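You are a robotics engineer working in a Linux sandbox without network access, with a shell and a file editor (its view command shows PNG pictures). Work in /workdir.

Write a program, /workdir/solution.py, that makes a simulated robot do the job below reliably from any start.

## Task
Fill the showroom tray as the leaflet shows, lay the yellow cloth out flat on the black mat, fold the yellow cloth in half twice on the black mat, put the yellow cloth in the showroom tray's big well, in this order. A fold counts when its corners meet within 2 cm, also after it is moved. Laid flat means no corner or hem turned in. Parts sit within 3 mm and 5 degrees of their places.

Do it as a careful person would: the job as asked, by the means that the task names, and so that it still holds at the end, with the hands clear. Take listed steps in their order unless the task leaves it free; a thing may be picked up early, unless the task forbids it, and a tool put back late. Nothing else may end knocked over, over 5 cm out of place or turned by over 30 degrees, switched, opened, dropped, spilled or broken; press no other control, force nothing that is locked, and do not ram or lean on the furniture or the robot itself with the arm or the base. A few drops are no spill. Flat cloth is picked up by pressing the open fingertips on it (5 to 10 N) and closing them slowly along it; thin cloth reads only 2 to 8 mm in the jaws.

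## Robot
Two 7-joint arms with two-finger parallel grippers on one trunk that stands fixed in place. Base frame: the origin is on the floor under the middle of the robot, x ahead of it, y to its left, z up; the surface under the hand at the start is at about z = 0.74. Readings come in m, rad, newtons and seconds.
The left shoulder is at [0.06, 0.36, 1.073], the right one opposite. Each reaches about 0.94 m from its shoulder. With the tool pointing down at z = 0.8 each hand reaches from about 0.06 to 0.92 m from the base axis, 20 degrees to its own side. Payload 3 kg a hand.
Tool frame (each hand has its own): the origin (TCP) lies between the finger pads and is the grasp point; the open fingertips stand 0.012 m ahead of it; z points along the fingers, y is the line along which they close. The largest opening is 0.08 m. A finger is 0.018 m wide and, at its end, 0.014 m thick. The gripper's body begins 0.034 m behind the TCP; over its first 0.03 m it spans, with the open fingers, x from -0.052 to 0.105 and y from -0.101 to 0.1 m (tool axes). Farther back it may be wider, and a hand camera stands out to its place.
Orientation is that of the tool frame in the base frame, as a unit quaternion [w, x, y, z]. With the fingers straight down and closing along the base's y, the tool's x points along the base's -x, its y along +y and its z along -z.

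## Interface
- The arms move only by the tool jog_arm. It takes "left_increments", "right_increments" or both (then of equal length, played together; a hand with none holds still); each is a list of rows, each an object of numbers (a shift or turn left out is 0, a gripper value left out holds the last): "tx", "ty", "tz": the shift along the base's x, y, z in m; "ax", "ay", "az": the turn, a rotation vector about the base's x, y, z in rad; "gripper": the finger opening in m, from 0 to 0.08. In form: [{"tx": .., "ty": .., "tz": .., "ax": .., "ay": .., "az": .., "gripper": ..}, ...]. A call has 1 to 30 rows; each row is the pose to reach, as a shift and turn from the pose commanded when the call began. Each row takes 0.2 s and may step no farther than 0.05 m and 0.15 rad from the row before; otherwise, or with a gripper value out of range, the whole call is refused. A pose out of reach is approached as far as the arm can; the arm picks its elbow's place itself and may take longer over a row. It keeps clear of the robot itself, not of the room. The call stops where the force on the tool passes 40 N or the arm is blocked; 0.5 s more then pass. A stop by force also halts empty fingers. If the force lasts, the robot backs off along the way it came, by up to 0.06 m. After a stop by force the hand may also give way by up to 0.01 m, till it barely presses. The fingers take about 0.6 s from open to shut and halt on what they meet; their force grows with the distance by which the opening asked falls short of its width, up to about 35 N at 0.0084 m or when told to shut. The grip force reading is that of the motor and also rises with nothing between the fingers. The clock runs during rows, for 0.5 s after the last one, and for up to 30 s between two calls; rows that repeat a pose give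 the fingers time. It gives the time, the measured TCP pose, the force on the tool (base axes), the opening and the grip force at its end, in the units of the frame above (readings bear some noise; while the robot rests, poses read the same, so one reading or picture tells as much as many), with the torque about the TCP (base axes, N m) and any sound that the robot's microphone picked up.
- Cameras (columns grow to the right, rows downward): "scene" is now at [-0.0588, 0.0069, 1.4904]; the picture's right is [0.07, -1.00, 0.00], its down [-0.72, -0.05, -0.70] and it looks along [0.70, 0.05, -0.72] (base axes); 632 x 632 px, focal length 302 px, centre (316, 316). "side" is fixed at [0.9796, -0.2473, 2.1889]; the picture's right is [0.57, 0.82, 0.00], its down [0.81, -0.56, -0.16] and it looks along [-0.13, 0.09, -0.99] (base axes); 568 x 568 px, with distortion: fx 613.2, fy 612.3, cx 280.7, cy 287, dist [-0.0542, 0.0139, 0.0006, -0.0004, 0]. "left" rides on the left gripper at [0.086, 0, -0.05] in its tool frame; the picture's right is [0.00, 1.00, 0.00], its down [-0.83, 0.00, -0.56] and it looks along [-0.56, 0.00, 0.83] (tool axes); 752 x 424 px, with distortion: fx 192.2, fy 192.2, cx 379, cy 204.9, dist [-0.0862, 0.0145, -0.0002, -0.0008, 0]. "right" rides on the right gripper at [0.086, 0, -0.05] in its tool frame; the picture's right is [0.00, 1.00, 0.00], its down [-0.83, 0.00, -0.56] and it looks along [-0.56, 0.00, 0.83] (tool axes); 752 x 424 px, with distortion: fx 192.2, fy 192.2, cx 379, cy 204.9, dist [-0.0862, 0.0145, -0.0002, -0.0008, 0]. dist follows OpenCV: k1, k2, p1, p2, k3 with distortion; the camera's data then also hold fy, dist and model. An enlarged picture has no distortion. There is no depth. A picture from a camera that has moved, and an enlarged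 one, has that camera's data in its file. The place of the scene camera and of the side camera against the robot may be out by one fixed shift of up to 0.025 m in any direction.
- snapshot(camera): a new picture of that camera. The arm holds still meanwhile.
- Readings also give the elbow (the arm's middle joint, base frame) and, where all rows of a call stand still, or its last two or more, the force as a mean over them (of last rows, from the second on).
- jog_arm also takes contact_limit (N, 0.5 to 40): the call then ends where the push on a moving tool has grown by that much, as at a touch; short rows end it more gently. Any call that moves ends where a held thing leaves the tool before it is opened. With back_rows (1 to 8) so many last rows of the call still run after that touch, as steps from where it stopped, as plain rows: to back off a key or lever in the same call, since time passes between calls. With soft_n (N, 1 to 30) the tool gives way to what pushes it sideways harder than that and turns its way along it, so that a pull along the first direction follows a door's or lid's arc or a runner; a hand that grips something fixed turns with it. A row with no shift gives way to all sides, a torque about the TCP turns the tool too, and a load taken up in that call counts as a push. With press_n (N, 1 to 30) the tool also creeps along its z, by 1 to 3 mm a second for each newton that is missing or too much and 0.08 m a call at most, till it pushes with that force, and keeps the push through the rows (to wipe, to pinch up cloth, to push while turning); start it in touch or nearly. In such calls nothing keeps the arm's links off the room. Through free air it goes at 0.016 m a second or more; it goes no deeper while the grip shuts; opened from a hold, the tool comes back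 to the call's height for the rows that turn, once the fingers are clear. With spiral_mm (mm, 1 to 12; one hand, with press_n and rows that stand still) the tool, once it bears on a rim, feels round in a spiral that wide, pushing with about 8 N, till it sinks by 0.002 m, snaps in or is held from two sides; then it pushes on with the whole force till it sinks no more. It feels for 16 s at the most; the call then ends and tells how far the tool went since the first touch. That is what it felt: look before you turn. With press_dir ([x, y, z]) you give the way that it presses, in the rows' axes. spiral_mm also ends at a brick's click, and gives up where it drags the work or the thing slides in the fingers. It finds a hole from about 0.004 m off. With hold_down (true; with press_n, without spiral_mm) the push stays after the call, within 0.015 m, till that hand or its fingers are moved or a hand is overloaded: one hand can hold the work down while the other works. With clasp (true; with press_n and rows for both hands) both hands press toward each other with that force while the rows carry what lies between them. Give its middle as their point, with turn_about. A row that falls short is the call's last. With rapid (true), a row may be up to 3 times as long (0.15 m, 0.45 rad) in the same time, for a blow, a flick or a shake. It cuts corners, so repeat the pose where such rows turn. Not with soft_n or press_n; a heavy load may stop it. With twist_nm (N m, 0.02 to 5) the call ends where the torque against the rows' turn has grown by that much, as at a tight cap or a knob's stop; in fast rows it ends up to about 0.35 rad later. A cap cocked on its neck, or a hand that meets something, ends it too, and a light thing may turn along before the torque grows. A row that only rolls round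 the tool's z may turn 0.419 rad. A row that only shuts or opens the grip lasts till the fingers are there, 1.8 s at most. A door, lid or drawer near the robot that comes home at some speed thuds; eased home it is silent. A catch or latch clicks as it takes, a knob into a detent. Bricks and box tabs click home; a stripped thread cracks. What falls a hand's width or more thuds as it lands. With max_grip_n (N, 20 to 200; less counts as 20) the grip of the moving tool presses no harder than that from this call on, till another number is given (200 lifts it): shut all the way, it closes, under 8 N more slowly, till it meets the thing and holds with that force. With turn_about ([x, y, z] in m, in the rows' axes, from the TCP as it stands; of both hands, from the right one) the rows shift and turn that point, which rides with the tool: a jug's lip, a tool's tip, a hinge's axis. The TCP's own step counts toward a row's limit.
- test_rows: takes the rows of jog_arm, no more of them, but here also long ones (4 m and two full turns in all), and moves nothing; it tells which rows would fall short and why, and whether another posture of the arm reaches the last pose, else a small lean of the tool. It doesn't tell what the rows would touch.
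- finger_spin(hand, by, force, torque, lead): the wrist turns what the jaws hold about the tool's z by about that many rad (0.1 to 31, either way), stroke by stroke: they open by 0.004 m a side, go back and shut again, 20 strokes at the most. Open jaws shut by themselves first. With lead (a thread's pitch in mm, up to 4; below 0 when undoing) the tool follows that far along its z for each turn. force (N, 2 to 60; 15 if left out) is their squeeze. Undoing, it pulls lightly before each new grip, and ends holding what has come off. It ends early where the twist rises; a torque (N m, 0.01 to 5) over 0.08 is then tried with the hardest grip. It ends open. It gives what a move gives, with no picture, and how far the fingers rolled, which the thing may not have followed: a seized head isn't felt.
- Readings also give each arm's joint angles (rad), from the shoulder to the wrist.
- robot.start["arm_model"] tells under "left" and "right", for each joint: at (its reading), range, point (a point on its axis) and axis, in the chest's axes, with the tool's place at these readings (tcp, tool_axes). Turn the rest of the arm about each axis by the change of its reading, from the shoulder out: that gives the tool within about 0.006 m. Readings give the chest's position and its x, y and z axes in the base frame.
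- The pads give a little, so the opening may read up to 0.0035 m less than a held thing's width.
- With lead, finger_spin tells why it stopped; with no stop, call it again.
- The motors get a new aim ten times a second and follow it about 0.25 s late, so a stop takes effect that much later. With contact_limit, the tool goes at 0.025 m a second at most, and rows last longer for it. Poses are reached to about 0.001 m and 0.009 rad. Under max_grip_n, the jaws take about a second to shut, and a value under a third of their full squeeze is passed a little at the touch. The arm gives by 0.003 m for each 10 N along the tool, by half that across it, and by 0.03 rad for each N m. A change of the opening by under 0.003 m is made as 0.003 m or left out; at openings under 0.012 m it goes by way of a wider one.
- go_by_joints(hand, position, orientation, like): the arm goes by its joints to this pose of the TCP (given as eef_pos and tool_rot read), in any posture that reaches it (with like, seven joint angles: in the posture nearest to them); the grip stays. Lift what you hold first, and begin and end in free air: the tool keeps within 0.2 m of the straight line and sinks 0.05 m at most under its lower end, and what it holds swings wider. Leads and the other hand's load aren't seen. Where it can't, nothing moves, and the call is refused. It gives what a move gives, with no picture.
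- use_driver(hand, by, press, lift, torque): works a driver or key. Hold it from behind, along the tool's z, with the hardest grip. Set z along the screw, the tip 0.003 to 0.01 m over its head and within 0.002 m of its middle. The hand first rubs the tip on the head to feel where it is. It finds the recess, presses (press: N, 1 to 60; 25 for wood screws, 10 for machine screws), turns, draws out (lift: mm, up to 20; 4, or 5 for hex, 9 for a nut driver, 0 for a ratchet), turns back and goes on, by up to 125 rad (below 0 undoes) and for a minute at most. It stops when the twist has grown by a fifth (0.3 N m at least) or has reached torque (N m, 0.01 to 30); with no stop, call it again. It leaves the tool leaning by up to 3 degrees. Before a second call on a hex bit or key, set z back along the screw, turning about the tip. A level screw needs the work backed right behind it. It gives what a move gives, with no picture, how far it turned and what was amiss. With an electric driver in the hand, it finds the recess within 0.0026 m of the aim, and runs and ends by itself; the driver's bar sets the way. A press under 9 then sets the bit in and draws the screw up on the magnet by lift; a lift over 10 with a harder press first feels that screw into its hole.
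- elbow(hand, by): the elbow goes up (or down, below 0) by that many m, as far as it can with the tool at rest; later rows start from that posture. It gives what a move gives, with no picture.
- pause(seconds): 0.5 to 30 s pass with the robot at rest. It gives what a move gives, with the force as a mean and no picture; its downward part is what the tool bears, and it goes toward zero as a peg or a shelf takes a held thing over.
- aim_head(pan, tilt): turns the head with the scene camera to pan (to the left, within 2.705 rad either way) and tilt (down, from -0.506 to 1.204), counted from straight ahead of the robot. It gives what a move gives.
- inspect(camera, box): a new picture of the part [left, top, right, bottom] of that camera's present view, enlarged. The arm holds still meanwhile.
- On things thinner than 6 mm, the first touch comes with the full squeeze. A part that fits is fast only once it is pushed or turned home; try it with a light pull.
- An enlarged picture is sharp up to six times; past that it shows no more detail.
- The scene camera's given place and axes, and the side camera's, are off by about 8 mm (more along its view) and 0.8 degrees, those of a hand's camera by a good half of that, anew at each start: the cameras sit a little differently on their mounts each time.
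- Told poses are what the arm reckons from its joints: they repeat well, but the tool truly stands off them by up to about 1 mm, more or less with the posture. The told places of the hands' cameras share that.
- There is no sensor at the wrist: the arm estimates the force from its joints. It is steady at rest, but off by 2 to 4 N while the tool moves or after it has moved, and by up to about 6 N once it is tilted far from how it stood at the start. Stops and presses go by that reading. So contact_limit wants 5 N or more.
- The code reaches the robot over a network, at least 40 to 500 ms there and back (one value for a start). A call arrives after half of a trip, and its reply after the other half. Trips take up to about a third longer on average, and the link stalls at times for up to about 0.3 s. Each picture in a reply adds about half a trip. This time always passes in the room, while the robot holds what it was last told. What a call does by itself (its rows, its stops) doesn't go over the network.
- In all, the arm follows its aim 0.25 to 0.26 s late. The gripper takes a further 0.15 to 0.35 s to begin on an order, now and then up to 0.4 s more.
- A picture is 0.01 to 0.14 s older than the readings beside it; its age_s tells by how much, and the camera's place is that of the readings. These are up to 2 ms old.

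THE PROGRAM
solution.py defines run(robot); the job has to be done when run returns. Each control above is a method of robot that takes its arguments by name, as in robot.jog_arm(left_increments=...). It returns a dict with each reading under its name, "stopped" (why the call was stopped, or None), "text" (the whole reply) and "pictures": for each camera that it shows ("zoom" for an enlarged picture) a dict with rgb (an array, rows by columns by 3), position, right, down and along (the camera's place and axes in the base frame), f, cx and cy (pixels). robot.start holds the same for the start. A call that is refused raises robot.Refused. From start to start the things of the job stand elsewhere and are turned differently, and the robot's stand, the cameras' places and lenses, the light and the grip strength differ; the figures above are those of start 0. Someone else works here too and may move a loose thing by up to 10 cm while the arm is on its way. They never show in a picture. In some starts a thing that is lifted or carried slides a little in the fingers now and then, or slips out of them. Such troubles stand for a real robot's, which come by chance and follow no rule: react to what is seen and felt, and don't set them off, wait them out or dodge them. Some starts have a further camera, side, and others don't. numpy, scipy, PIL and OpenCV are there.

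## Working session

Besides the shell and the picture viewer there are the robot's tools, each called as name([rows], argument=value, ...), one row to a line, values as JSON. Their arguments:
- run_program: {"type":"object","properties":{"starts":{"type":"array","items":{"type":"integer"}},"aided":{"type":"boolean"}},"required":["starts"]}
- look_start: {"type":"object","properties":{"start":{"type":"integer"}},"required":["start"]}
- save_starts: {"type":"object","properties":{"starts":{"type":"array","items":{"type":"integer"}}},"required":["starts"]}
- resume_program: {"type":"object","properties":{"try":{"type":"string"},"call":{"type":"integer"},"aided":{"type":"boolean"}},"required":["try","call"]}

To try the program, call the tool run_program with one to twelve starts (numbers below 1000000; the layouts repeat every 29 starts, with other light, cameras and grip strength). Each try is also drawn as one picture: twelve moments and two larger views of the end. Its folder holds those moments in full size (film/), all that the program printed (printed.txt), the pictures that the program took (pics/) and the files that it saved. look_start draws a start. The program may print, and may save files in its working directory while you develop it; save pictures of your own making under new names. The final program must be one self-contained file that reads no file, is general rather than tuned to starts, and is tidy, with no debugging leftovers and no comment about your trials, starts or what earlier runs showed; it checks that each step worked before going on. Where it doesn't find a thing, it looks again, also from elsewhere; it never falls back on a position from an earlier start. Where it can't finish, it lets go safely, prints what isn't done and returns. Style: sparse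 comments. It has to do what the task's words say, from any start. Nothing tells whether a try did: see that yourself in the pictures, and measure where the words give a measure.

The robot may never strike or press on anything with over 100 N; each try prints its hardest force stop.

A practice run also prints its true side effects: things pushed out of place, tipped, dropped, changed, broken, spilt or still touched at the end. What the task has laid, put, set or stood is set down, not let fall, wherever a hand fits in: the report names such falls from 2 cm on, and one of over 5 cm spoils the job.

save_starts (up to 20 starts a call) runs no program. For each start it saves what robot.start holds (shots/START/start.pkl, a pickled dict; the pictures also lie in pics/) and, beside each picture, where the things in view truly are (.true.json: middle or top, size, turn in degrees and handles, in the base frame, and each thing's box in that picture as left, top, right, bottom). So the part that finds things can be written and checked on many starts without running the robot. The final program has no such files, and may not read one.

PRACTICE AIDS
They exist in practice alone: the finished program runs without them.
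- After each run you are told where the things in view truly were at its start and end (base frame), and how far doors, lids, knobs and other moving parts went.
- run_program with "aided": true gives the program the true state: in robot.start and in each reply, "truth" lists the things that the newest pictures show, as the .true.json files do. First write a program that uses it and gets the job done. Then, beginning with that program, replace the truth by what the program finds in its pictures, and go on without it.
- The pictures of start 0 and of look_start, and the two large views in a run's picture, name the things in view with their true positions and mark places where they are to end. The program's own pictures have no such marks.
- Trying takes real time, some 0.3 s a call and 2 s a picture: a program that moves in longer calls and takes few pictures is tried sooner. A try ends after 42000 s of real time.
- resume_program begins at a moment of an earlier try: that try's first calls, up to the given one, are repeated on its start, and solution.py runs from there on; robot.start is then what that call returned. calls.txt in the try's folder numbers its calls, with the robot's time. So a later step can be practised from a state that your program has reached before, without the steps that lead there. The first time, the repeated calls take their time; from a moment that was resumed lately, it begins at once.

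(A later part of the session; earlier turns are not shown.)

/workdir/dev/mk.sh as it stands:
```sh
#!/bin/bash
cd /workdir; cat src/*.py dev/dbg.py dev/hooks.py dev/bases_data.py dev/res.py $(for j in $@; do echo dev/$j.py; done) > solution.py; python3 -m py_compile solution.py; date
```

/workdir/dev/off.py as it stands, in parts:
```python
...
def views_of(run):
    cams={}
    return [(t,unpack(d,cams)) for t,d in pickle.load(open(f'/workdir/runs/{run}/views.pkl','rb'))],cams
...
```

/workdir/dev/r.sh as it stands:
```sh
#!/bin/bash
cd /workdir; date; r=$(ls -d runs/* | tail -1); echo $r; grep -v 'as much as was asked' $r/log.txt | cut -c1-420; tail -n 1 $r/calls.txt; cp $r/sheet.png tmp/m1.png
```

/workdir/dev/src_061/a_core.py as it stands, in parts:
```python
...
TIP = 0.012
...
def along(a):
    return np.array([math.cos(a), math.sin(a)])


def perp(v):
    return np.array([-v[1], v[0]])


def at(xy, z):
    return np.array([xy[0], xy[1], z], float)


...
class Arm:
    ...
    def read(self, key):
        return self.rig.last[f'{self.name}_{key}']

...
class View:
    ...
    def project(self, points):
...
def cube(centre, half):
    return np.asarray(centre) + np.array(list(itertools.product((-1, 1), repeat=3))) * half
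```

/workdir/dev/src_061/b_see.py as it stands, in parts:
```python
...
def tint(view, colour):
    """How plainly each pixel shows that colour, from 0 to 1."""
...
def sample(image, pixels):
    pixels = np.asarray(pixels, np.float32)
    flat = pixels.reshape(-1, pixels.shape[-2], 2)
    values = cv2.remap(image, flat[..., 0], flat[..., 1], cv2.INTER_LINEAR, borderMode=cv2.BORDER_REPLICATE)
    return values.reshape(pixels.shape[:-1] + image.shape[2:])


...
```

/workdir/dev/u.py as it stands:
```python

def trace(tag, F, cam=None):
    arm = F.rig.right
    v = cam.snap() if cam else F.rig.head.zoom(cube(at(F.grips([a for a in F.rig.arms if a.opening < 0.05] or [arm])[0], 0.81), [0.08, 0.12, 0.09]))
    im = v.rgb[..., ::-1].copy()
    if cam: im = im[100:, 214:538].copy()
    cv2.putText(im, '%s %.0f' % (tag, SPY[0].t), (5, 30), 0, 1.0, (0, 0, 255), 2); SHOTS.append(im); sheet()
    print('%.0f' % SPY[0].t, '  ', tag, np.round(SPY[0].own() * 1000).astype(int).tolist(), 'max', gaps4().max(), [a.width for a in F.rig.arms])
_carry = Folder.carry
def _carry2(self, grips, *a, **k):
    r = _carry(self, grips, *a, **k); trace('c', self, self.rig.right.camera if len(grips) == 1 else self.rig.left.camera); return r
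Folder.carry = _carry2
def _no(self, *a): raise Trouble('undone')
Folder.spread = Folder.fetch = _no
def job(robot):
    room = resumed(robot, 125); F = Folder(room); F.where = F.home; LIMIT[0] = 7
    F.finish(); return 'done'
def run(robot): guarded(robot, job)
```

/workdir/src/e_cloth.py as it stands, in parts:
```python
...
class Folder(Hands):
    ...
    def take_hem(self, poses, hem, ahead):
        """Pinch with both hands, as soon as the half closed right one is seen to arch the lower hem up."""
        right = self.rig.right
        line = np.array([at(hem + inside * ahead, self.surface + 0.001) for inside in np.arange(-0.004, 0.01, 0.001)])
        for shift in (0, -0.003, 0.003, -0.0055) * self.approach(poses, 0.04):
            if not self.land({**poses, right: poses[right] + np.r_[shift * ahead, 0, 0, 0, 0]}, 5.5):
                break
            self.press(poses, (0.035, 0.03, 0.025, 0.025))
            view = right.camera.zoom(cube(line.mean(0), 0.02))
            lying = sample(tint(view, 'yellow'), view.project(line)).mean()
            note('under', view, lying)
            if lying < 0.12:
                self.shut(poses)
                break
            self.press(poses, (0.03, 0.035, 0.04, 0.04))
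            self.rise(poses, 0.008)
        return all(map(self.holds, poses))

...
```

```bash
cd /workdir && cat src/a_core.py
```

```text
"""Fill the showroom tray, lay the cloth flat, fold it twice and put it in the big well."""
import collections
import copy
import itertools
import math

import cv2
import numpy as np
from scipy import ndimage, optimize
from scipy.spatial.transform import Rotation

UP = np.array([0.0, 0.0, 1.0])
TIP = 0.012


class Trouble(Exception):
    """A step failed and could not be made good."""


def norm(v):
    return float(np.linalg.norm(v))


def unit(v):
    return np.asarray(v, float) / max(norm(v), 1e-12)


def wrap(a, period=2 * math.pi):
    return (a + period / 2) % period - period / 2


def heading(v):
    return math.atan2(v[1], v[0])


def along(a):
    return np.array([math.cos(a), math.sin(a)])


def perp(v):
    return np.array([-v[1], v[0]])


def at(xy, z):
    return np.array([xy[0], xy[1], z], float)


def lattice(*axes):
    return np.array(list(itertools.product(*axes)), float)


def rot_z(a):
    c, s = math.cos(a), math.sin(a)
    return np.array([[c, -s, 0], [s, c, 0], [0, 0, 1.0]])


def rot_vec(v):
    return cv2.Rodrigues(np.asarray(v, float))[0]


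def tool_rot(angles):
    """Yaw of the camera side, pitch of the fingers toward that side, roll along the jaws."""
    euler = np.reshape(angles, (-1, 3)) * [1, -1, 1] + [0, 0, math.pi]
    return Rotation.from_euler('ZYX', euler).as_matrix().reshape(*np.shape(angles), 3)


def row_count(change, speed):
    return max(1, math.ceil(max(norm(change[:3]) / (0.2 * speed), np.abs(change[3:]).sum() / 0.135)))


def raised(pose, by):
    return pose + np.array([0, 0, by, 0, 0, 0])


def level(pose, z):
    return raised(pose, z - pose[2])


def tool_angles(rot, near_yaw):
    yaw = math.atan2(rot[1, 0], rot[0, 0])
    return np.array([near_yaw + wrap(yaw - near_yaw), math.asin(np.clip(rot[2, 0], -1, 1)),
                     math.atan2(-rot[2, 1], -rot[2, 2])])


# ---------------------------------------------------------------- arms

class Arm:
    def __init__(self, rig, name):
        self.rig, self.name = rig, name
        self.side = 1 if name == 'left' else -1
        model = rig.robot.start['arm_model'][name]
        points = np.array(model['point'])
        self.shoulder = points[0] + rig.robot.start['chest position']
        self.stretch = norm(points[3] - points[0]) + norm(points[4] - points[3])
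        tool_z = np.array(model['tool_axes'])[:, 2]
        hand = np.array(model['tcp']) - points[5]
        self.hand_length = abs(float(hand @ tool_z))
        self.hand_offset = math.sqrt(hand @ hand - self.hand_length ** 2)
        self.angles = np.array([self.side * math.pi, 0, 0])
        self.opening = 0.08

    def read(self, key):
        return self.rig.last[f'{self.name}_{key}']

    @property
    def pos(self):
        return np.array(self.read('eef_pos'))

    @property
    def rot(self):
        w, x, y, z = self.read('tool_rot')
        return Rotation.from_quat([x, y, z, w]).as_matrix()

    @property
    def width(self):
        return self.read('grip_width')

    @property
    def pose(self):
        return np.r_[self.pos, self.angles]

    @property
    def lost(self):
        """Whether the last move ended because the held thing left this hand."""
        reason = self.rig.last['stopped'] or ''
        return 'left the tool' in reason and f'{self.name} hand' in reason

    def azimuth(self, p):
        out = np.asarray(p)[..., :2] - self.shoulder[:2]
        return np.arctan2(out[..., 1], out[..., 0])

    def wrist(self, poses):
        axis = tool_rot(poses[..., 3:])[..., 2]
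        back = poses[..., :3] - self.hand_length * axis
        out = back - self.shoulder
        out = out - (out * axis).sum(-1, keepdims=True) * axis
        return back - self.hand_offset * out / np.linalg.norm(out, axis=-1, keepdims=True)

    def slack(self, poses):
        """Reach to spare at these poses (position and angles), in m; below 0 also past the wrist's range."""
        poses = np.asarray(poses, float)
        turn = self.side * (poses[..., 3] - self.azimuth(poses))
        spare = self.stretch - np.linalg.norm(self.wrist(poses) - self.shoulder, axis=-1)
        return np.where((turn < -0.35) | (turn > 5.0), -1.0, spare)

    def unwrap(self, poses):
        """The same poses, their yaws turned into the wrist's range."""
        poses = np.array(poses, float)
        azimuth = self.azimuth(poses)
        poses[..., 3] = azimuth + self.side * ((self.side * (poses[..., 3] - azimuth) + 0.8) % (2 * math.pi) - 0.8)
        return poses

    def settle(self, pose):
        """Go to a pose in free air by the joints, into the plain elbow-up posture."""
        p, angles, azimuth = pose[:3], pose[3:], self.azimuth(pose)
        x, y, z, w = Rotation.from_matrix(tool_rot(angles)).as_quat()
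        like = [-self.side * azimuth, 0.6, 0, 1.6, 0, 1.0, self.side * (angles[0] - azimuth) - math.pi]
        reply = self.rig.robot.go_by_joints(hand=self.name, position=[float(v) for v in p],
                                            orientation=[w, x, y, z], like=[float(v) for v in like])
        self.angles = np.array(angles, float)
        self.rig.note(reply)

    def go(self, *stops, **options):
        return self.rig.go({self: stops}, **options)

    def grip(self, opening, rows=3, **options):
        self.opening = opening
        return self.rig.jog({self: [{'gripper': opening}] * rows}, **options)


class Rig:
    def __init__(self, robot):
        self.robot = robot
        self.last = robot.start
        self.left, self.right = Arm(self, 'left'), Arm(self, 'right')
        self.arms = (self.left, self.right)
        self.note(robot.start)
        self.head = Camera(self, 'scene')
        for arm in self.arms:
            arm.camera = Camera(self, arm.name, arm)

    def note(self, reply):
        self.last = reply
        for arm in self.arms:
            arm.angles = tool_angles(arm.rot, arm.angles[0])
        return reply

    def other(self, arm):
        return self.left if arm is self.right else self.right

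    def jog(self, rows, **options):
        return self.note(self.robot.jog_arm(**{f'{a.name}_increments': r for a, r in rows.items()}, **options))

    def pause(self, seconds):
        self.note(self.robot.pause(seconds=seconds))

    def go(self, stops, speed=0.22, opening=None, **options):
        """Move each arm through its poses, in step with the other; tell whether they got there."""
        path = {arm: [arm.pose] for arm in stops}
        for ends in zip(*stops.values()):
            count = max(row_count(end - path[arm][-1], speed) for arm, end in zip(stops, ends))
            for arm, end in zip(stops, ends):
                path[arm] += list(np.linspace(path[arm][-1], end, count + 1)[1:])
        total = len(next(iter(path.values()))) - 1
        done = 0
        while done < total:
            count = min(30, total - done)
            while any(abs(path[a][done + k][3] - path[a][done][3]) > 2.6 for a in path for k in range(count + 1)):
                count -= 1
            rows = {arm: self.rows(arm, path[arm][done:done + count + 1], opening) for arm in path}
            reply = self.jog(rows, **options)
            if reply['stopped'] or 'out of reach' in reply['text']:
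                return False
            done += count
        return True

    @staticmethod
    def rows(arm, poses, opening):
        p0, r0 = arm.pos, arm.rot
        shift_lag = poses[0][:3] - p0
        turn_lag = Rotation.from_matrix(tool_rot(poses[0][3:]) @ r0.T).as_rotvec()
        if opening is not None:
            arm.opening = opening
        rows = []
        for k, pose in enumerate(poses[1:], 1):
            caught = min(1.0, k * 0.004 / max(norm(shift_lag), 1e-9), k * 0.01 / max(norm(turn_lag), 1e-9))
            shift = pose[:3] - p0 - (1 - caught) * shift_lag
            turn = Rotation.from_matrix(tool_rot(pose[3:]) @ r0.T @ rot_vec((caught - 1) * turn_lag)).as_rotvec()
            row = dict(zip(('tx', 'ty', 'tz', 'ax', 'ay', 'az'), map(float, np.r_[shift, turn])))
            if opening is not None:
                row['gripper'] = float(opening)
            rows.append(row)
        return rows


# ---------------------------------------------------------------- cameras

class View:
    """One picture; its camera's told place is corrected by that camera's mount error."""

    def __init__(self, data, camera):
        self.rgb, self.camera = data['rgb'], camera
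        self.told_pos = np.array(data['position'], float)
        u, _, vt = np.linalg.svd(np.array([data['right'], data['down'], data['along']], float).T)
        self.told_rot = u @ vt
        self.focal = np.array([data['f'], data.get('fy', data['f'])])
        self.centre = np.array([data['cx'], data['cy']]) - 0.5
        self.dist = np.array(data['dist'], float) if 'dist' in data else None
        self.size = np.array(self.rgb.shape[1::-1])
        self.hands = {arm.name: (arm.pos, arm.rot, arm.width) for arm in camera.rig.arms}
        self.tints = {}

    def pose(self):
        mount = self.camera.mount
        return self.told_pos + self.told_rot @ mount[:3], self.told_rot @ rot_vec(mount[3:])

    @property
    def eye(self):
        return self.pose()[0]

    def project(self, points):
        pos, rot = self.pose()
        q = (np.asarray(points, float) - pos) @ rot
        xy = q[..., :2] / np.maximum(q[..., 2:], 1e-3)
        if self.dist is not None:
            k1, k2, p1, p2, k3 = self.dist
            x, y = xy[..., 0], xy[..., 1]
            r2 = x * x + y * y
            k = 1 + r2 * (k1 + r2 * (k2 + r2 * k3))
            xy = np.stack([x * k + 2 * p1 * x * y + p2 * (r2 + 2 * x * x),
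                           y * k + p1 * (r2 + 2 * y * y) + 2 * p2 * x * y], -1)
        return xy * self.focal + self.centre

    def rays(self, pixels):
        pixels = np.asarray(pixels, float)
        xy = ((pixels - self.centre) / self.focal).reshape(-1, 1, 2)
        if self.dist is not None:
            xy = cv2.undistortPointsIter(xy, np.eye(3), self.dist, None, None,
                                         (cv2.TERM_CRITERIA_COUNT, 30, 0))
        return (np.c_[xy.reshape(-1, 2), np.ones(len(xy))] @ self.pose()[1].T).reshape(*pixels.shape[:-1], 3)

    def on_plane(self, pixels, z):
        pos, rays = self.eye, self.rays(pixels)
        return pos + rays * (z - pos[2]) / rays[..., 2:]

    def sees(self, pixels, margin=0):
        return np.all((pixels >= margin) & (pixels <= self.size - 1 - margin), -1)


class Camera:
    def __init__(self, rig, name, arm=None):
        self.rig, self.name, self.arm = rig, name, arm
        self.mount = np.zeros(6)
        self.gain = np.ones(3)
        pictures = rig.robot.start['pictures']
        self.whole = View(pictures[name], self) if name in pictures else None

    def snap(self):
        self.whole = View(self.rig.robot.snapshot(camera=self.name)['pictures'][self.name], self)
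        return self.whole

    def expected(self):
        """The last whole view, moved to where the camera is now."""
        view = copy.copy(self.whole or self.snap())
        if self.arm:
            pos, rot, _ = view.hands[self.name]
            turn = self.arm.rot @ rot.T
            view.told_pos, view.told_rot = self.arm.pos + turn @ (view.told_pos - pos), turn @ view.told_rot
        return view

    def zoom(self, points):
        """An enlarged picture that holds these points."""
        view = self.expected()
        pixels = np.clip(view.project(np.reshape(points, (-1, 3))), 0, view.size)
        half = np.maximum(np.ptp(pixels, axis=0) / 2, view.size / 14)
        middle = np.clip((pixels.max(0) + pixels.min(0)) / 2, view.size / 14, view.size * 13 / 14)
        box = np.r_[np.maximum(middle - half, 0), np.minimum(middle + half, view.size)]
        reply = self.rig.robot.inspect(camera=self.name, box=[int(v) for v in box])
        return View(reply['pictures']['zoom'], self)


def cube(centre, half):
    return np.asarray(centre) + np.array(list(itertools.product((-1, 1), repeat=3))) * half
```

```bash
cd /workdir && cat runs/070*/log.txt | cut -c1-260; cat dev/hooks.py | head -80; cat dev/res.py
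```

```text
883 LOOK f0 105% at [700 209] sides [272 275 271 269] diag [387 382] dent -0 bulge 7 | open 0.98 gaps [271 274 268 272 386 381] top 0.748
883  > fold_once
    pinched 0.002 0.002 | 7:6.9/0.1,5.8/0.4
910    c [[706, 347, 765], [706, 76, 762], [693, 72, 762], [699, 343, 763]] max 275 [0.002, 0.002]
912    c [[535, 345, 767], [536, 74, 764], [530, 71, 770], [530, 341, 768]] max 274 [0.002, 0.002]
915    c [[534, 346, 741], [534, 72, 741], [533, 68, 742], [531, 342, 742]] max 278 [0.002, 0.002]
917    c [[570, 346, 743], [571, 72, 743], [571, 68, 744], [568, 342, 744]] max 278 [0.002, 0.002]
932 LOOK f1 55% at [636 207] sides [138 277 139 278] diag [311 308] dent 4 bulge 7 | open 0.51 gaps [274   4 274   5 278 270] top 0.75 [[570, 346, 743], [571, 72, 743], [571, 68, 744], [568, 342, 744]]
932  > fold_again
950 LOOK f1 53% at [636 207] sides [136 274 135 278] diag [307 308] dent 3 bulge 5 | open 0.5 gaps [273   2 268   7 275 266] top 0.753 [[570, 345, 743], [571, 72, 743], [570, 70, 744], [568, 338, 744]]
950   bare 6.8
968 LOOK f1 53% at [637 207] sides [138 272 136 276] diag [306 308] dent 3 bulge 5 | open 0.5 gaps [273   2 267   7 274 266] top 0.754 [[570, 345, 743], [571, 72, 743], [571, 71, 745], [569, 338, 744]]
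968   bare 12.3
    under 0.36 [261   3 256   6 262 255]
    under 0.43 [257   4 253   6 259 251]
    under 1.00 [262   2 250  11 261 251]
    under 0.79 [260   4 250   9 259 251]
1036 LOOK f1 51% at [637 205] sides [136 266 138 263] diag [294 301] dent 2 bulge 5 | open 0.49 gaps [260   4 253   9 262 251] top 0.758 [[575, 341, 743], [563, 81, 743], [566, 79, 745], [576, 332, 744]]
1036  > fold_again
1053 LOOK f1 52% at [637 205] sides [139 264 138 262] diag [294 300] dent 3 bulge 6 | open 0.49 gaps [260   3 252  10 262 250] top 0.758 [[575, 341, 743], [563, 81, 743], [565, 79, 744], [575, 331, 744]]
1053   bare 12.1
    under 0.58 [253   5 242  10 252 243]
    under 0.57 [252   5 241  10 251 242]
    under 0.00 [257   6 238  13 251 244]
    pinched 0.0018 0.003 | 5:3.7/0.5 5:7.2/0.3 7:8.1/-0.1,4.9/0.5 6:6.3/0.1,5.9/0.5 6:5.7/0.2,5.7/0.7 6:7.1/0.1,3.0/0.2 6:7.5/0.1,6.1/-0.1 4:5.8/0.6 6:7.1/0.1,5.1/0.4 6:5.7/-0.0,5.6/0.4 6:7.7/0.3,5.5/0.7
1100    c [[580, 203, 760], [585, 201, 760], [577, 200, 776], [580, 206, 779]] max 20 [0.0018, 0.003]
1103    c [[571, 80, 754], [582, 77, 754], [574, 75, 770], [570, 82, 773]] max 23 [0.0018, 0.003]
1105    c [[571, 92, 743], [579, 80, 743], [571, 93, 747], [572, 123, 748]] max 44 [0.0018, 0.003]
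1108    c [[571, 104, 743], [575, 96, 745], [564, 111, 745], [569, 144, 742]] max 48 [0.0018, 0.003]
1110    c [[568, 125, 743], [571, 124, 745], [561, 139, 746], [568, 149, 743]] max 25 [0.0018, 0.0037]
1125 LOOK f2 28% at [634 193] sides [134 135 141 137] diag [191 197] dent 3 bulge 11 | open 0.26 gaps [ 3 18 13 24 15 26] top 0.769 [[568, 126, 743], [570, 124, 745], [561, 139, 746], [568, 150, 743]]
Traceback (most recent call last):
  File "solution.py", line 2346, in guarded
    end = job(robot)
  File "solution.py", line 2443, in job
    F.finish(); return 'done'
    ~~~~~~~~^^
  File "solution.py", line 2200, in finish
    cloth = self.look()
  File "solution.py", line 1915, in look
    note('look', cloth, self)
    ~~~~^^^^^^^^^^^^^^^^^^^^^
  File "solution.py", line 2406, in note
    if len(STUCK) >= LIMIT[0]: raise Trouble('limit')
                               ^^^^^^^^^^^^^^^^^^^^^^
<run_path>.Trouble: limit

VIEWS = []; SPY = []
def _hook(name):
    plain = getattr(Camera, name)
    def f(self, *a, **k):
        v = plain(self, *a, **k)
        import inspect as _i
        VIEWS.append((_i.stack()[1].function + '/' + _i.stack()[2].function + '@%.0f' % SPY[0].t, pack_view(v, SPY[0].things)))
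        return v
    setattr(Camera, name, f)
_hook('snap'); _hook('zoom')
def true_of(part):
    c = [t for t in SPY[0].things if t['name'].endswith(part.kind.name) and (part.colour not in ORDER or t['name'].startswith(part.colour))]
    return min(c, key=lambda t: norm(np.array(t['centre']) - part.pos)) if c else None
def vs(part):
    t = true_of(part)
    if not t: return 'no truth s%.2f' % part.support
    return 'err %s yaw %.0f tilt %.0f/%s s%.2f' % (np.round((part.pos - t['centre']) * 1000, 1), 0 if part.kind.round else math.degrees(wrap(part.yaw - math.radians(t['yaw']))), math.degrees(math.acos(min(1, part.rot[2, 2]))), t.get('tilt'), part.support)
def note(tag, *a):
    t = '%.0f' % SPY[0].t
    if tag == 'move':
        m = a[0]
        print(t, 'MOVE', m.arm.name, m.part, m.part.pos[:2], 'yaw %.1f' % m.hands[0][1][3], 'pitch', m.hands[0][1][4], m.hands[1][1][4], '->', m.hands[1][1][:4])
    elif tag == 'in hand':
        print(t, '  hand: shift', np.round((a[1].pos - a[0].pos) @ a[2].rot * 1000, 1), vs(a[1]), 'w', a[2].width, 'TRUE slide', true_of(a[0]) and np.round((true_of(a[0])['centre'] - a[0].pos) * 1000))
    elif tag == 'tray':
        w = [x for x in SPY[0].things if 'well' in x['name']]
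        print(t, '  TRAY seen-old', np.round((a[0].pos - a[1].pos) * 1000, 1), 'yaw', round(a[0].yaw, 4), round(a[1].yaw, 4), 's%.2f' % a[0].support, 'seen-true', w and np.round((a[0].pos - w[0]['top']) * 1000, 1))
    elif tag == 'check':
        print(t, '  check', a[0], np.round(np.array(mismatch(*a)) * [1000, 57], 1), vs(a[0]))
    elif tag == 'set down':
        tr = true_of(a[0])
        print(t, '  down:', np.round(np.array(a[2]) * [1000, 57], 1), vs(a[0]), 'true-goal', tr and np.round((tr['centre'] - a[1].pos) * 1000, 1), tr and tr['yaw'])
    else:
        print(t, ' ', tag, *a)
def guarded(robot, job):
    import sys, traceback
    robot = Spy(robot); SPY.append(robot); out = sys.stdout; sys.stdout = open('log.txt', 'w', buffering=1); end = 'ok'
    try:
        end = job(robot)
    except Exception as e:
        traceback.print_exc(file=sys.stdout); end = repr(e)[:200]
    sys.stdout = out; print(end)
    pickle.dump(VIEWS, open('views.pkl', 'wb'))
SHOTS = []
def shot(tag, room, c=None):
    c = room.mat.pos * [1, 0.5, 1] + [0, 0, 0.08] if c is None else c
    v = room.rig.head.zoom(cube(c, [0.2, 0.3, 0.14])); im = v.rgb[..., ::-1].copy()
    cv2.putText(im, '%s %.0f' % (tag, SPY[0].t), (5, 30), 0, 1.0, (0, 0, 255), 2); SHOTS.append(im); sheet()
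    print('%.0f' % SPY[0].t, tag, np.round(SPY[0].own() * 1000).astype(int).tolist(), SPY[0].cloth['lies_open'], 'w', [a.width for a in room.rig.arms])
def top(tag, o, v=None):
    v = v or LAST[0]; c = o.middle; g = mesh(c - 0.22, c + 0.22, 0.0007)[::-1, ::-1]
    im = sample(v.rgb, v.project(np.dstack([g, np.full(g.shape[:2], 0.744)])))[..., ::-1].copy()
    f = lambda p: (int((c[1] + 0.22 - p[1]) / 0.0007), int((c[0] + 0.22 - p[0]) / 0.0007))
    for t in o.tips: cv2.line(im, f(t.pos), f(t.pos - 0.015 * t.inward), (0, 0, 255), 2); cv2.putText(im, '%.0f' % (t.merit * 10), f(t.pos - 0.025 * t.inward), 0, 0.7, (0, 0, 255), 2)
    for k, p in enumerate(SPY[0].own()): cv2.circle(im, f(p), 7, (255, 0, 0), 2)
    cv2.putText(im, '%s %.0f%%' % (tag, 100 * o.area / 0.0729), (5, 30), 0, 1.0, (0, 0, 255), 2); SHOTS.append(im); sheet()
LAST = [None]
_oi = Outline.__init__
def _oi2(self, view, *a, **k): LAST[0] = view; _oi(self, view, *a, **k)
Outline.__init__ = _oi2
def sheet(w=250, cols=6):
    ims = []
    for i in SHOTS:
        k = w / max(i.shape[:2]); i = cv2.resize(i, None, fx=k, fy=k, interpolation=cv2.INTER_AREA)[:w, :w]
        ims.append(cv2.copyMakeBorder(i, 0, w - i.shape[0], 0, w - i.shape[1], 0))
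    ims += [0 * ims[0]] * (-len(ims) % cols)
    cv2.imwrite('sheet.png', np.vstack([np.hstack(ims[k:k + cols]) for k in range(0, len(ims), cols)]))

def resumed(robot, base):
    """A Room for a resumed try, from the truth and the mounts that the base try found."""
    import os
    first = pickle.load(open('/workdir/shots/%d/start.pkl' % (base % 29), 'rb')) if False else None
    for k, v in BASES[base]['start'].items(): robot.start.setdefault(k, v)
    robot.start.setdefault('pictures', {})
    rig = Rig(robot); room = Room(rig); B = BASES[base]
    for arm in rig.arms:
        j = arm.read('joint angles'); want = arm.azimuth(arm.pos) + arm.side * (j[6] + math.pi)
        arm.angles[0] = want + wrap(arm.angles[0] - want)
    for cam in (rig.head, rig.left.camera, rig.right.camera):
        cam.mount, cam.gain = map(np.array, B['cams'][cam.name])
    well = np.array(B['well']); room.tray = Thing(tray_kind([]), None, well); room.mat = Thing(MAT, None, well + [0.092, 0.575, -0.006])
    room.leaflet = np.array(B['leaflet'][0]), np.array(B['leaflet'][1])
    room.parts = [Thing(PACK, 'red', well, 0)]
    room.parts = [g for step in Filler(room).steps for g in step]
    for p in room.parts: p.placed = p
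    return room
```

```bash
cd /workdir && grep -n "inspect" runs/070*/calls.txt | tail -14 | cut -c1-200; cat runs/070*/pics/561_zoom.json; cat dev/dbg.py | head -60
```

```text
453:453 883.8 s inspect
475:475 931.9 s inspect
483:483 950.0 s inspect
491:491 967.9 s inspect
499:499 981.7 s inspect
505:505 990.6 s inspect
511:511 1004.2 s inspect
518:518 1014.7 s inspect
527:527 1036.3 s inspect
535:535 1053.7 s inspect
542:542 1069.6 s inspect
548:548 1079.4 s inspect
554:554 1089.2 s inspect
573:573 1125.3 s inspect
{"position": [0.4749, 0.2007, 0.7799], "right": [-0.0073, 1.0, 0.0026], "down": [0.6206, 0.0025, 0.7841], "along": [0.784, 0.0074, -0.6206], "f": 742.3, "cx": 347.1, "cy": -0.6, "age_s": 0.041}

# ---- practice helpers
import pickle
np.set_printoptions(precision=4, suppress=True, linewidth=170)
def truth(reply, name):
    return [t for t in reply.get('truth', []) if name in t['name']]
def say(tag, arm):
    print(tag, arm.rig.last['time_s'], arm.pos, np.round(arm.angles, 2), 'F', arm.read('ft_force'), 'w', arm.width, arm.rig.last['stopped'])
class Spy:
    """Keeps the newest truth."""
    def __init__(s, robot):
        s._r = robot; s.cloth = None; s.things = []; s.t = 0
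        s._see(robot.start)
    def _see(s, r):
        if isinstance(r, dict) and r.get('time_s'): s.t = r['time_s']
        if isinstance(r, dict) and r.get('truth') and r.get('pictures'):
            s.things = r['truth']
            c = truth(r, 'cloth')
            if c: s.cloth = c[0]
    def __getattr__(s, k):
        v = getattr(s._r, k)
        if k in ('start', 'Refused'): return v
        def f(**kw):
            r = v(**kw); s._see(r)
            if k in ('jog_arm', 'go_by_joints', 'elbow'):
                ex = [l for l in r['text'].split('\n') if not l.startswith(('left_', 'right_', 'time_s', 'chest', 'head pan', 'left joints allow', 'right joints allow', 'stops so far', 'hardest press'))]
                if ex: print('   [%s]' % r['time_s'], ' | '.join(ex)[:300])
            return r
        return f
    def own(s): return np.array(s.cloth['own_corners'])
    def tell(s, tag): print(tag, s.cloth['own_corners'], s.cloth['lies_open'], s.cloth['top_z'])
def pack_view(v, things=None):
    d = {k: x for k, x in vars(v).items() if k not in ('camera', 'tints', 'rgb', 'hidden')}
    d['png'] = cv2.imencode('.png', v.rgb)[1]; d['name'] = v.camera.name; d['mount'] = v.camera.mount.copy(); d['gain'] = v.camera.gain.copy(); d['things'] = things
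    return d
```

```bash
cd /workdir && ls dev; grep -n "def " dev/off.py 2>/dev/null | head; grep -l "views.pkl" dev/*.py
```

```text
addbase.py
b.sh
base.py
bases.py
bases_data.py
c1.py
c10.py
c11.py
c12.py
c13.py
c14.py
c15.py
c16.py
c17.py
c18.py
c19.py
c2.py
c20.py
c3.py
c4.py
c5.py
c6.py
c7.py
c8.py
c9.py
callat.py
cl.py
crop.py
dbg.py
e1.py
e10.py
e2.py
e3.py
e4.py
e5.py
e6.py
e7.py
e8.py
e9.py
e_cloth_045.txt
e_cloth_048.txt
e_cloth_063.txt
e_cloth_old.txt
ed.py
exp.py
heaps.py
hooks.py
k1.py
k2.py
k3.py
last.sh
m_cloth.py
m_fall.py
m_tray.py
mk.sh
mont.py
off.py
own.py
pairs.py
r.sh
reach.py
res.py
src_048
src_061
summ.py
t1.py
t10.py
t11.py
t12.py
t13.py
t14.py
t15.py
t16.py
t17.py
t18.py
t19.py
t2.py
t20.py
t21.py
t22.py
t3.py
t4.py
t5.py
t6.py
t7.py
t8.py
t9.py
truth.py
u.py
u2.py
v1.py
vw.py
w.py
w_clamp.py
w_tow.py
x.py
y.py
z.py
8:    def __init__(s,name): s.name=name; s.mount=np.zeros(6); s.gain=np.ones(3); s.arm=None if name=='scene' else name
9:def unpack(d,cams):
13:def views_of(run):
16:def draw(v,things,crop=None):
24:def truth_parts(ts):
dev/bases.py
dev/e10.py
dev/e9.py
dev/hooks.py
dev/off.py
dev/own.py
dev/t16.py
```

```bash
cd /workdir && cat dev/off.py | head -24; cat > dev/e11.py <<'EOF'
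exec(open('/workdir/dev/off.py').read())
import sys
ims=[]
for run in sys.argv[1:]:
  for tag,v in views_of(run):
    if not tag.startswith('take_hem'): continue
    pos,rot,w=v.hands['right']
    yaw=math.atan2(rot[1,0],rot[0,0]); pitch=math.asin(rot[2,0])
    toe=pos+rot@[0.009,0,TIP]
    ahead=-along(yaw); hem=toe[:2]
    out=[]
    im=v.rgb[...,::-1].copy()
    for s in np.arange(-0.008,0.0081,0.002):
        line=np.array([at(hem+i*ahead+s*perp(ahead),0.743) for i in np.arange(-0.004,0.01,0.001)])
        px=v.project(line); out.append(sample(tint(v,'yellow'),px).mean())
        for p in px[::3]: cv2.circle(im,tuple(int(x) for x in p),1,(0,0,255),-1)
    print(tag,round(pitch,2),np.round(toe,4),w,np.round(out,2))
    ims.append(cv2.resize(im,(500,282)))
ims+=[0*ims[0]]*(-len(ims)%3)
cv2.imwrite('/workdir/tmp/m1.png',np.vstack([np.hstack(ims[k:k+3]) for k in range(0,len(ims),3)]))
EOF
python3 dev/e11.py 070_start125
```

```text
import json,glob,sys,pickle,os,time
sys.path.insert(0,'/workdir')
for _f in sorted(glob.glob('/workdir/src/*.py')): exec(compile(open(_f).read(),_f,'exec'))
from dev.mont import mont
from dev.truth import things as true_things
np.set_printoptions(precision=4,suppress=True,linewidth=170)
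class FakeCam:
    def __init__(s,name): s.name=name; s.mount=np.zeros(6); s.gain=np.ones(3); s.arm=None if name=='scene' else name
def unpack(d,cams):
    v=View.__new__(View); vars(v).update({k:x for k,x in d.items() if k not in('png','name','mount','gain')})
    v.rgb=cv2.imdecode(d['png'],1); v.tints={}
    v.camera=cams.setdefault(d['name'],FakeCam(d['name'])); v.saved=(d['mount'],d['gain']); return v
def views_of(run):
    cams={}
    return [(t,unpack(d,cams)) for t,d in pickle.load(open(f'/workdir/runs/{run}/views.pkl','rb'))],cams
def draw(v,things,crop=None):
    im=v.rgb[...,::-1].copy(); S=16
    for t in things:
        for pts in [e[0] for e in t.kind.edges]+t.kind.bodies[1:]:
            h=cv2.convexHull((v.project(t.world(pts))*S).astype(np.int32)); cv2.polylines(im,[h],True,(0,255,255),1,cv2.LINE_AA,4)
    c=cv2.findContours(hand_mask(v),0,1)[0]; cv2.drawContours(im,c,-1,(255,0,255),1)
    return im
KINDS={'pack':PACK,'head':WATCH,'charger':CHARGER,'bottle':BOTTLE}
def truth_parts(ts):Traceback (most recent call last):
  File "/workdir/dev/e11.py", line 5, in <module>
    for tag,v in views_of(run):
        ^^^^^
ValueError: too many values to unpack (expected 2)
```

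```bash
cd /workdir && sed -i 's/for tag,v in views_of(run):/for tag,v in views_of(run)[0]:/; s/    pos,rot,w=v.hands/    v.camera.mount,v.camera.gain=v.saved\n    pos,rot,w=v.hands/' dev/e11.py && python3 dev/e11.py 070_start125
```

```text
take_hem/fold_again@981 -0.3 [0.5698 0.2028 0.7439] 0.025 [0.88 0.83 0.71 0.52 0.22 0.   0.   0.   0.  ]
take_hem/fold_again@990 -0.3 [0.5671 0.2027 0.7439] 0.023 [0.73 0.64 0.56 0.37 0.14 0.   0.   0.   0.  ]
take_hem/fold_again@1004 -0.3 [0.5727 0.2028 0.7441] 0.024 [1. 1. 1. 1. 1. 1. 1. 1. 1.]
take_hem/fold_again@1014 -0.3 [0.5648 0.2017 0.7432] 0.0232 [0.67 0.64 0.6  0.51 0.43 0.23 0.07 0.   0.  ]
take_hem/fold_again@1069 -0.3 [0.5706 0.2055 0.7438] 0.0232 [1.   0.93 0.86 0.73 0.43 0.   0.   0.   0.63]
take_hem/fold_again@1079 -0.3 [0.568  0.2059 0.7438] 0.0253 [0.76 0.71 0.63 0.49 0.21 0.   0.   0.   0.  ]
take_hem/fold_again@1089 -0.3 [0.5736 0.2055 0.7442] 0.0253 [1.   0.87 0.64 0.13 0.   0.   0.   0.44 0.75]
```

View /workdir/tmp/m1.png

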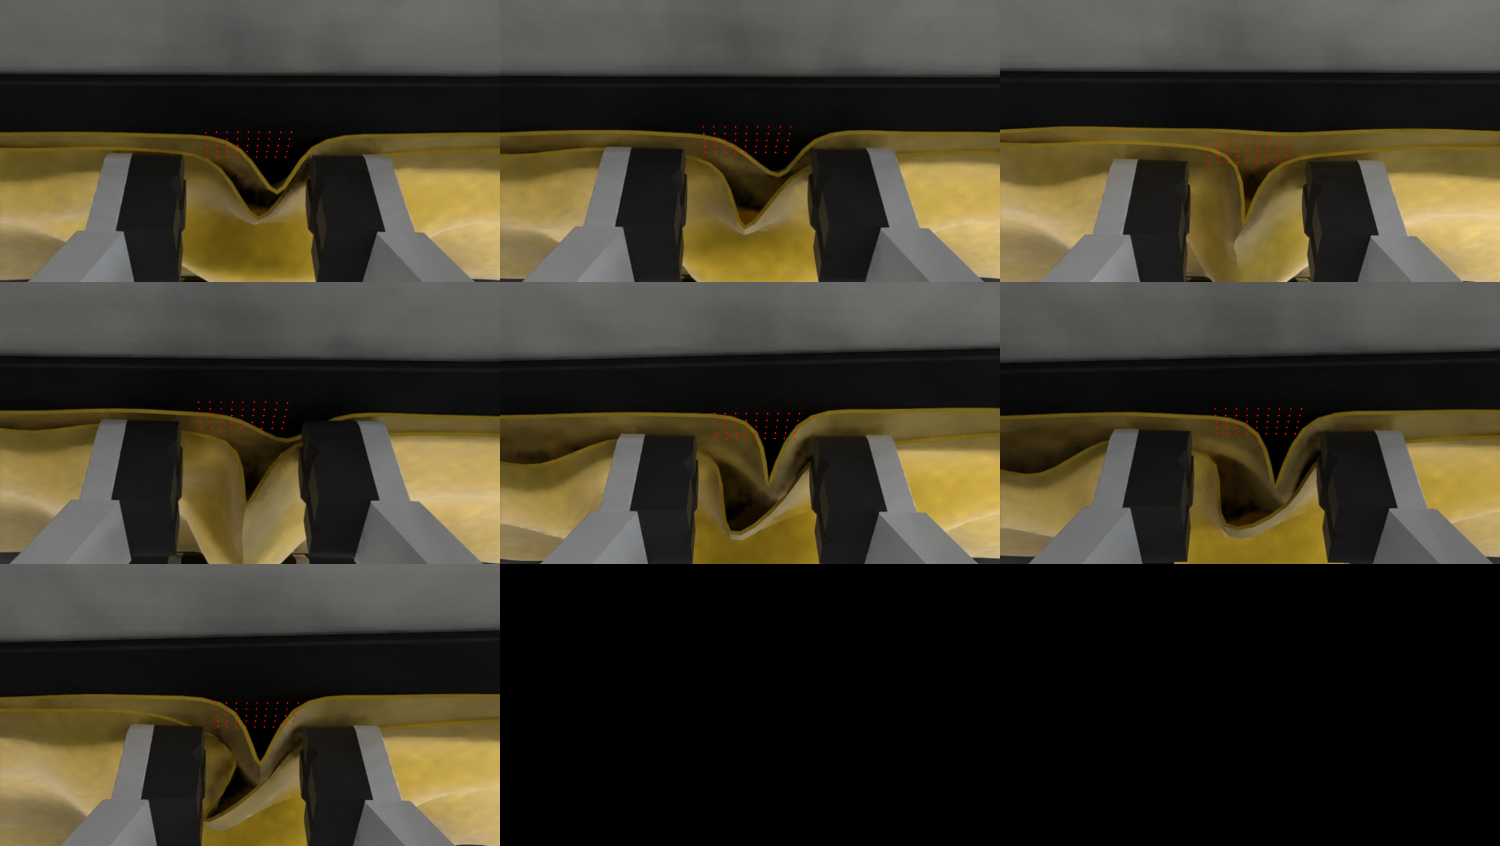

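```bash
cd /workdir && python3 - <<'EOF'
from dev.ed import *
sub('src/e_cloth.py',
("""        line = np.array([at(hem + inside * ahead, self.surface + 0.001) for inside in np.arange(-0.004, 0.01, 0.001)])
""","""        lines = np.array([[at(hem + inside * ahead + aside * perp(ahead), self.surface + 0.001)
                           for inside in np.arange(-0.004, 0.011, 0.001)] for aside in np.linspace(-0.006, 0.006, 7)])
"""),
("cube(line.mean(0), 0.02)","cube(at(hem, self.surface), 0.02)"),
("view.project(line)).mean()","view.project(lines)).mean(1).min()"))
sub('dev/u.py',("LIMIT[0] = 7","LIMIT[0] = 10"))
EOF
dev/mk.sh m_cloth u
```

```text
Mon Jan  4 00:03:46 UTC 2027
```

resume_program(try="048_start125", call=450, aided=true)

```text
start 125: the program ran to its end; ended at 1110 s after 107 calls; force stops 0; side effects: none; picture: runs/071_start125/film.png
truly, at the start (base frame, m): small cleaner bottle middle [0.73, -0.048, 0.78], turned -48.0 degrees; round watch charger middle [0.648, -0.053, 0.746], turned 93.0 degrees; green watch head middle [0.708, -0.19, 0.745], turned -86.0 degrees; green strap pack middle [0.847, -0.052, 0.772], turned -18.0 degrees; round watch charger middle [0.608, -0.191, 0.746], turned 22.0 degrees; purple watch head middle [0.811, -0.186, 0.745], turned 3.0 degrees; purple strap pack middle [0.695, 0.028, 0.772], turned -106.0 degrees; round watch charger middle [0.636, -0.11, 0.746], turned 170.0 degrees; orange watch head middle [0.758, -0.118, 0.745], turned -154.0 degrees; orange strap pack middle [0.759, -0.207, 0.772], turned -94.0 degrees; round watch charger middle [0.572, -0.1, 0.746], turned 0.0 degrees; red watch head middle [0.854, -0.114, 0.745], turned 129.0 degrees; red strap pack middle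 [0.594, 0.017, 0.772], turned -64.0 degrees; yellow cloth middle [0.724, 0.243, 0.76], its own corners [[0.724, 0.34, 0.743], [0.71, 0.249, 0.743], [0.711, 0.106, 0.743], [0.654, 0.266, 0.744]], 28% lying open; black mat top [0.73, 0.24, 0.742], turned -90.0 degrees; showroom tray's big well top [0.638, -0.335, 0.748], turned -90.0 degrees
truly, at the end (base frame, m): small cleaner bottle middle [0.848, -0.475, 0.788], turned -48.0 degrees; round watch charger middle [0.848, -0.425, 0.754], turned 3.0 degrees; green watch head middle [0.77, -0.282, 0.753], turned -90.0 degrees; green strap pack middle [0.574, -0.469, 0.78], turned -90.0 degrees; round watch charger middle [0.848, -0.275, 0.754], turned 22.0 degrees; purple watch head middle [0.77, -0.345, 0.753], turned -90.0 degrees; purple strap pack middle [0.618, -0.47, 0.78], turned -90.0 degrees; round watch charger middle [0.848, -0.375, 0.754], turned -85.0 degrees; orange watch head middle [0.77, -0.406, 0.753], turned -90.0 degrees; orange strap pack middle [0.662, -0.471, 0.78], turned -90.0 degrees; round watch charger middle [0.849, -0.324, 0.754], turned 30.0 degrees; red watch head middle [0.77, -0.467, 0.753], turned -91.0 degrees; red strap pack middle [0.706, -0.471, 0.78], turned -90.0 degrees; yellow cloth middle [0.62, -0.348, 0.758], its own corners [[0.696, -0.293, 0.757], [0.701, -0.274, 0.75], [0.701, -0.268, 0.749], [0.476, -0.358, 0.739]], 31% lying open; black mat top [0.73, 0.24, 0.742], turned -90.0 degrees; showroom tray's big well top [0.638, -0.335, 0.748], turned -90.0 degrees
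Trouble('undone')
```

```bash
cd /workdir && dev/r.sh
```

```text
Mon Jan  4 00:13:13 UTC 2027
runs/071_start125
883 LOOK f0 105% at [700 209] sides [272 275 271 269] diag [387 382] dent -0 bulge 7 | open 0.98 gaps [271 274 268 272 386 381] top 0.748
883  > fold_once
    pinched 0.002 0.002 | 7:6.9/0.1,5.8/0.4
910    c [[706, 347, 765], [706, 76, 762], [693, 72, 762], [699, 343, 763]] max 275 [0.002, 0.002]
912    c [[535, 345, 767], [536, 74, 764], [530, 71, 770], [530, 341, 768]] max 274 [0.002, 0.002]
915    c [[534, 346, 741], [534, 72, 741], [533, 68, 742], [531, 342, 742]] max 278 [0.002, 0.002]
917    c [[570, 346, 743], [570, 72, 743], [570, 68, 744], [568, 342, 744]] max 278 [0.002, 0.002]
932 LOOK f1 55% at [635 207] sides [139 276 139 277] diag [310 309] dent 5 bulge 7 | open 0.51 gaps [274   4 274   5 278 270] top 0.75 [[570, 346, 743], [570, 72, 743], [570, 68, 744], [568, 342, 744]]
932  > fold_again
950 LOOK f1 53% at [637 207] sides [139 274 136 272] diag [305 306] dent 3 bulge 6 | open 0.5 gaps [272   2 266   7 273 265] top 0.753 [[570, 345, 743], [570, 73, 743], [570, 72, 745], [569, 338, 744]]
950   bare 5.2
968 LOOK f1 53% at [637 207] sides [137 275 134 274] diag [305 307] dent 2 bulge 5 | open 0.5 gaps [272   2 265   8 273 264] top 0.755 [[570, 345, 743], [570, 73, 743], [570, 72, 745], [569, 337, 744]]
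968   bare 12.2
    under 0.00 [258   2 253   6 259 252]
    pinched 0.002 0.003 | 4:4.4/0.4 4:4.9/0.5 7:7.9/-0.0,6.4/0.5
992    c [[577, 206, 760], [579, 204, 760], [575, 194, 773], [582, 211, 766]] max 20 [0.002, 0.003]
995    c [[572, 88, 754], [578, 85, 755], [570, 73, 768], [576, 90, 759]] max 21 [0.002, 0.003]
997    c [[572, 94, 743], [575, 84, 743], [569, 92, 746], [574, 117, 744]] max 33 [0.002, 0.003]
1000    c [[571, 100, 743], [569, 97, 744], [577, 104, 750], [574, 134, 742]] max 37 [0.002, 0.003]
1001    c [[569, 124, 743], [567, 124, 745], [577, 131, 751], [574, 137, 743]] max 15 [0.002, 0.004]
1015 LOOK f2 27% at [635 190] sides [139 143 123 133] diag [188 193] dent 1 bulge 8 | open 0.25 gaps [ 2 12  9 14 13 15] top 0.764 [[568, 124, 743], [567, 124, 745], [576, 131, 750], [574, 137, 743]]
1015  > shove
1032    shoved [[492, 127, 726], [488, 127, 729], [487, 132, 735], [502, 138, 735]] max 19 [0.08, 0.08]
1043 LOOK f2 27% at [556 191] sides [138 143 123 129] diag [183 193] dent 1 bulge 7 | open 0.25 gaps [ 5  7 16 17 11 19] top 0.764 [[492, 127, 727], [488, 127, 730], [487, 132, 735], [502, 138, 736]]
1043  > stow
1060    open [[492, 127, 727], [488, 127, 730], [487, 132, 735], [502, 138, 736]] max 19 [0.08, 0.08]
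1070   clamped 0.0025
1071    c [[512, 146, 794], [501, 147, 800], [496, 148, 803], [501, 140, 739]] max 65 [0.08, 0.0022]
1075    c [[577, 212, 945], [571, 218, 955], [568, 221, 957], [504, 159, 740]] max 235 [0.08, 0.0022]
1082    c [[560, -423, 946], [556, -415, 955], [553, -411, 957], [471, -401, 717]] max 254 [0.08, 0.0022]
1084    c [[564, -419, 916], [559, -411, 925], [556, -408, 927], [488, -401, 699]] max 238 [0.08, 0.0022]
1086    c [[595, -387, 886], [591, -380, 895], [588, -376, 897], [489, -403, 699]] max 223 [0.08, 0.0022]
1089    c [[670, -313, 786], [666, -305, 796], [663, -301, 798], [472, -391, 729]] max 223 [0.08, 0.0022]
1091    c [[688, -296, 764], [683, -289, 773], [680, -285, 775], [476, -357, 740]] max 222 [0.08, 0.0022]
1110 LOOK f2 33% at [ 625 -351] sides [252 137 237  11] diag [239 256] dent 1 bulge 36 | open 0.31 gaps [ 21   6 243 230  27 240] top 0.792 [[696, -293, 757], [701, -274, 750], [701, -268, 749], [476, -358, 739]]
Traceback (most recent call last):
  File "solution.py", line 2347, in guarded
    end = job(robot)
  File "solution.py", line 2444, in job
    F.finish(); return 'done'
    ~~~~~~~~^^
  File "solution.py", line 2219, in finish
    self.fetch(cloth)
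    ~~~~~~~~~~^^^^^^^
  File "solution.py", line 2440, in _no
    def _no(self, *a): raise Trouble('undone')
                       ^^^^^^^^^^^^^^^^^^^^^^^
<run_path>.Trouble: undone
557 1109.9 s inspect
```

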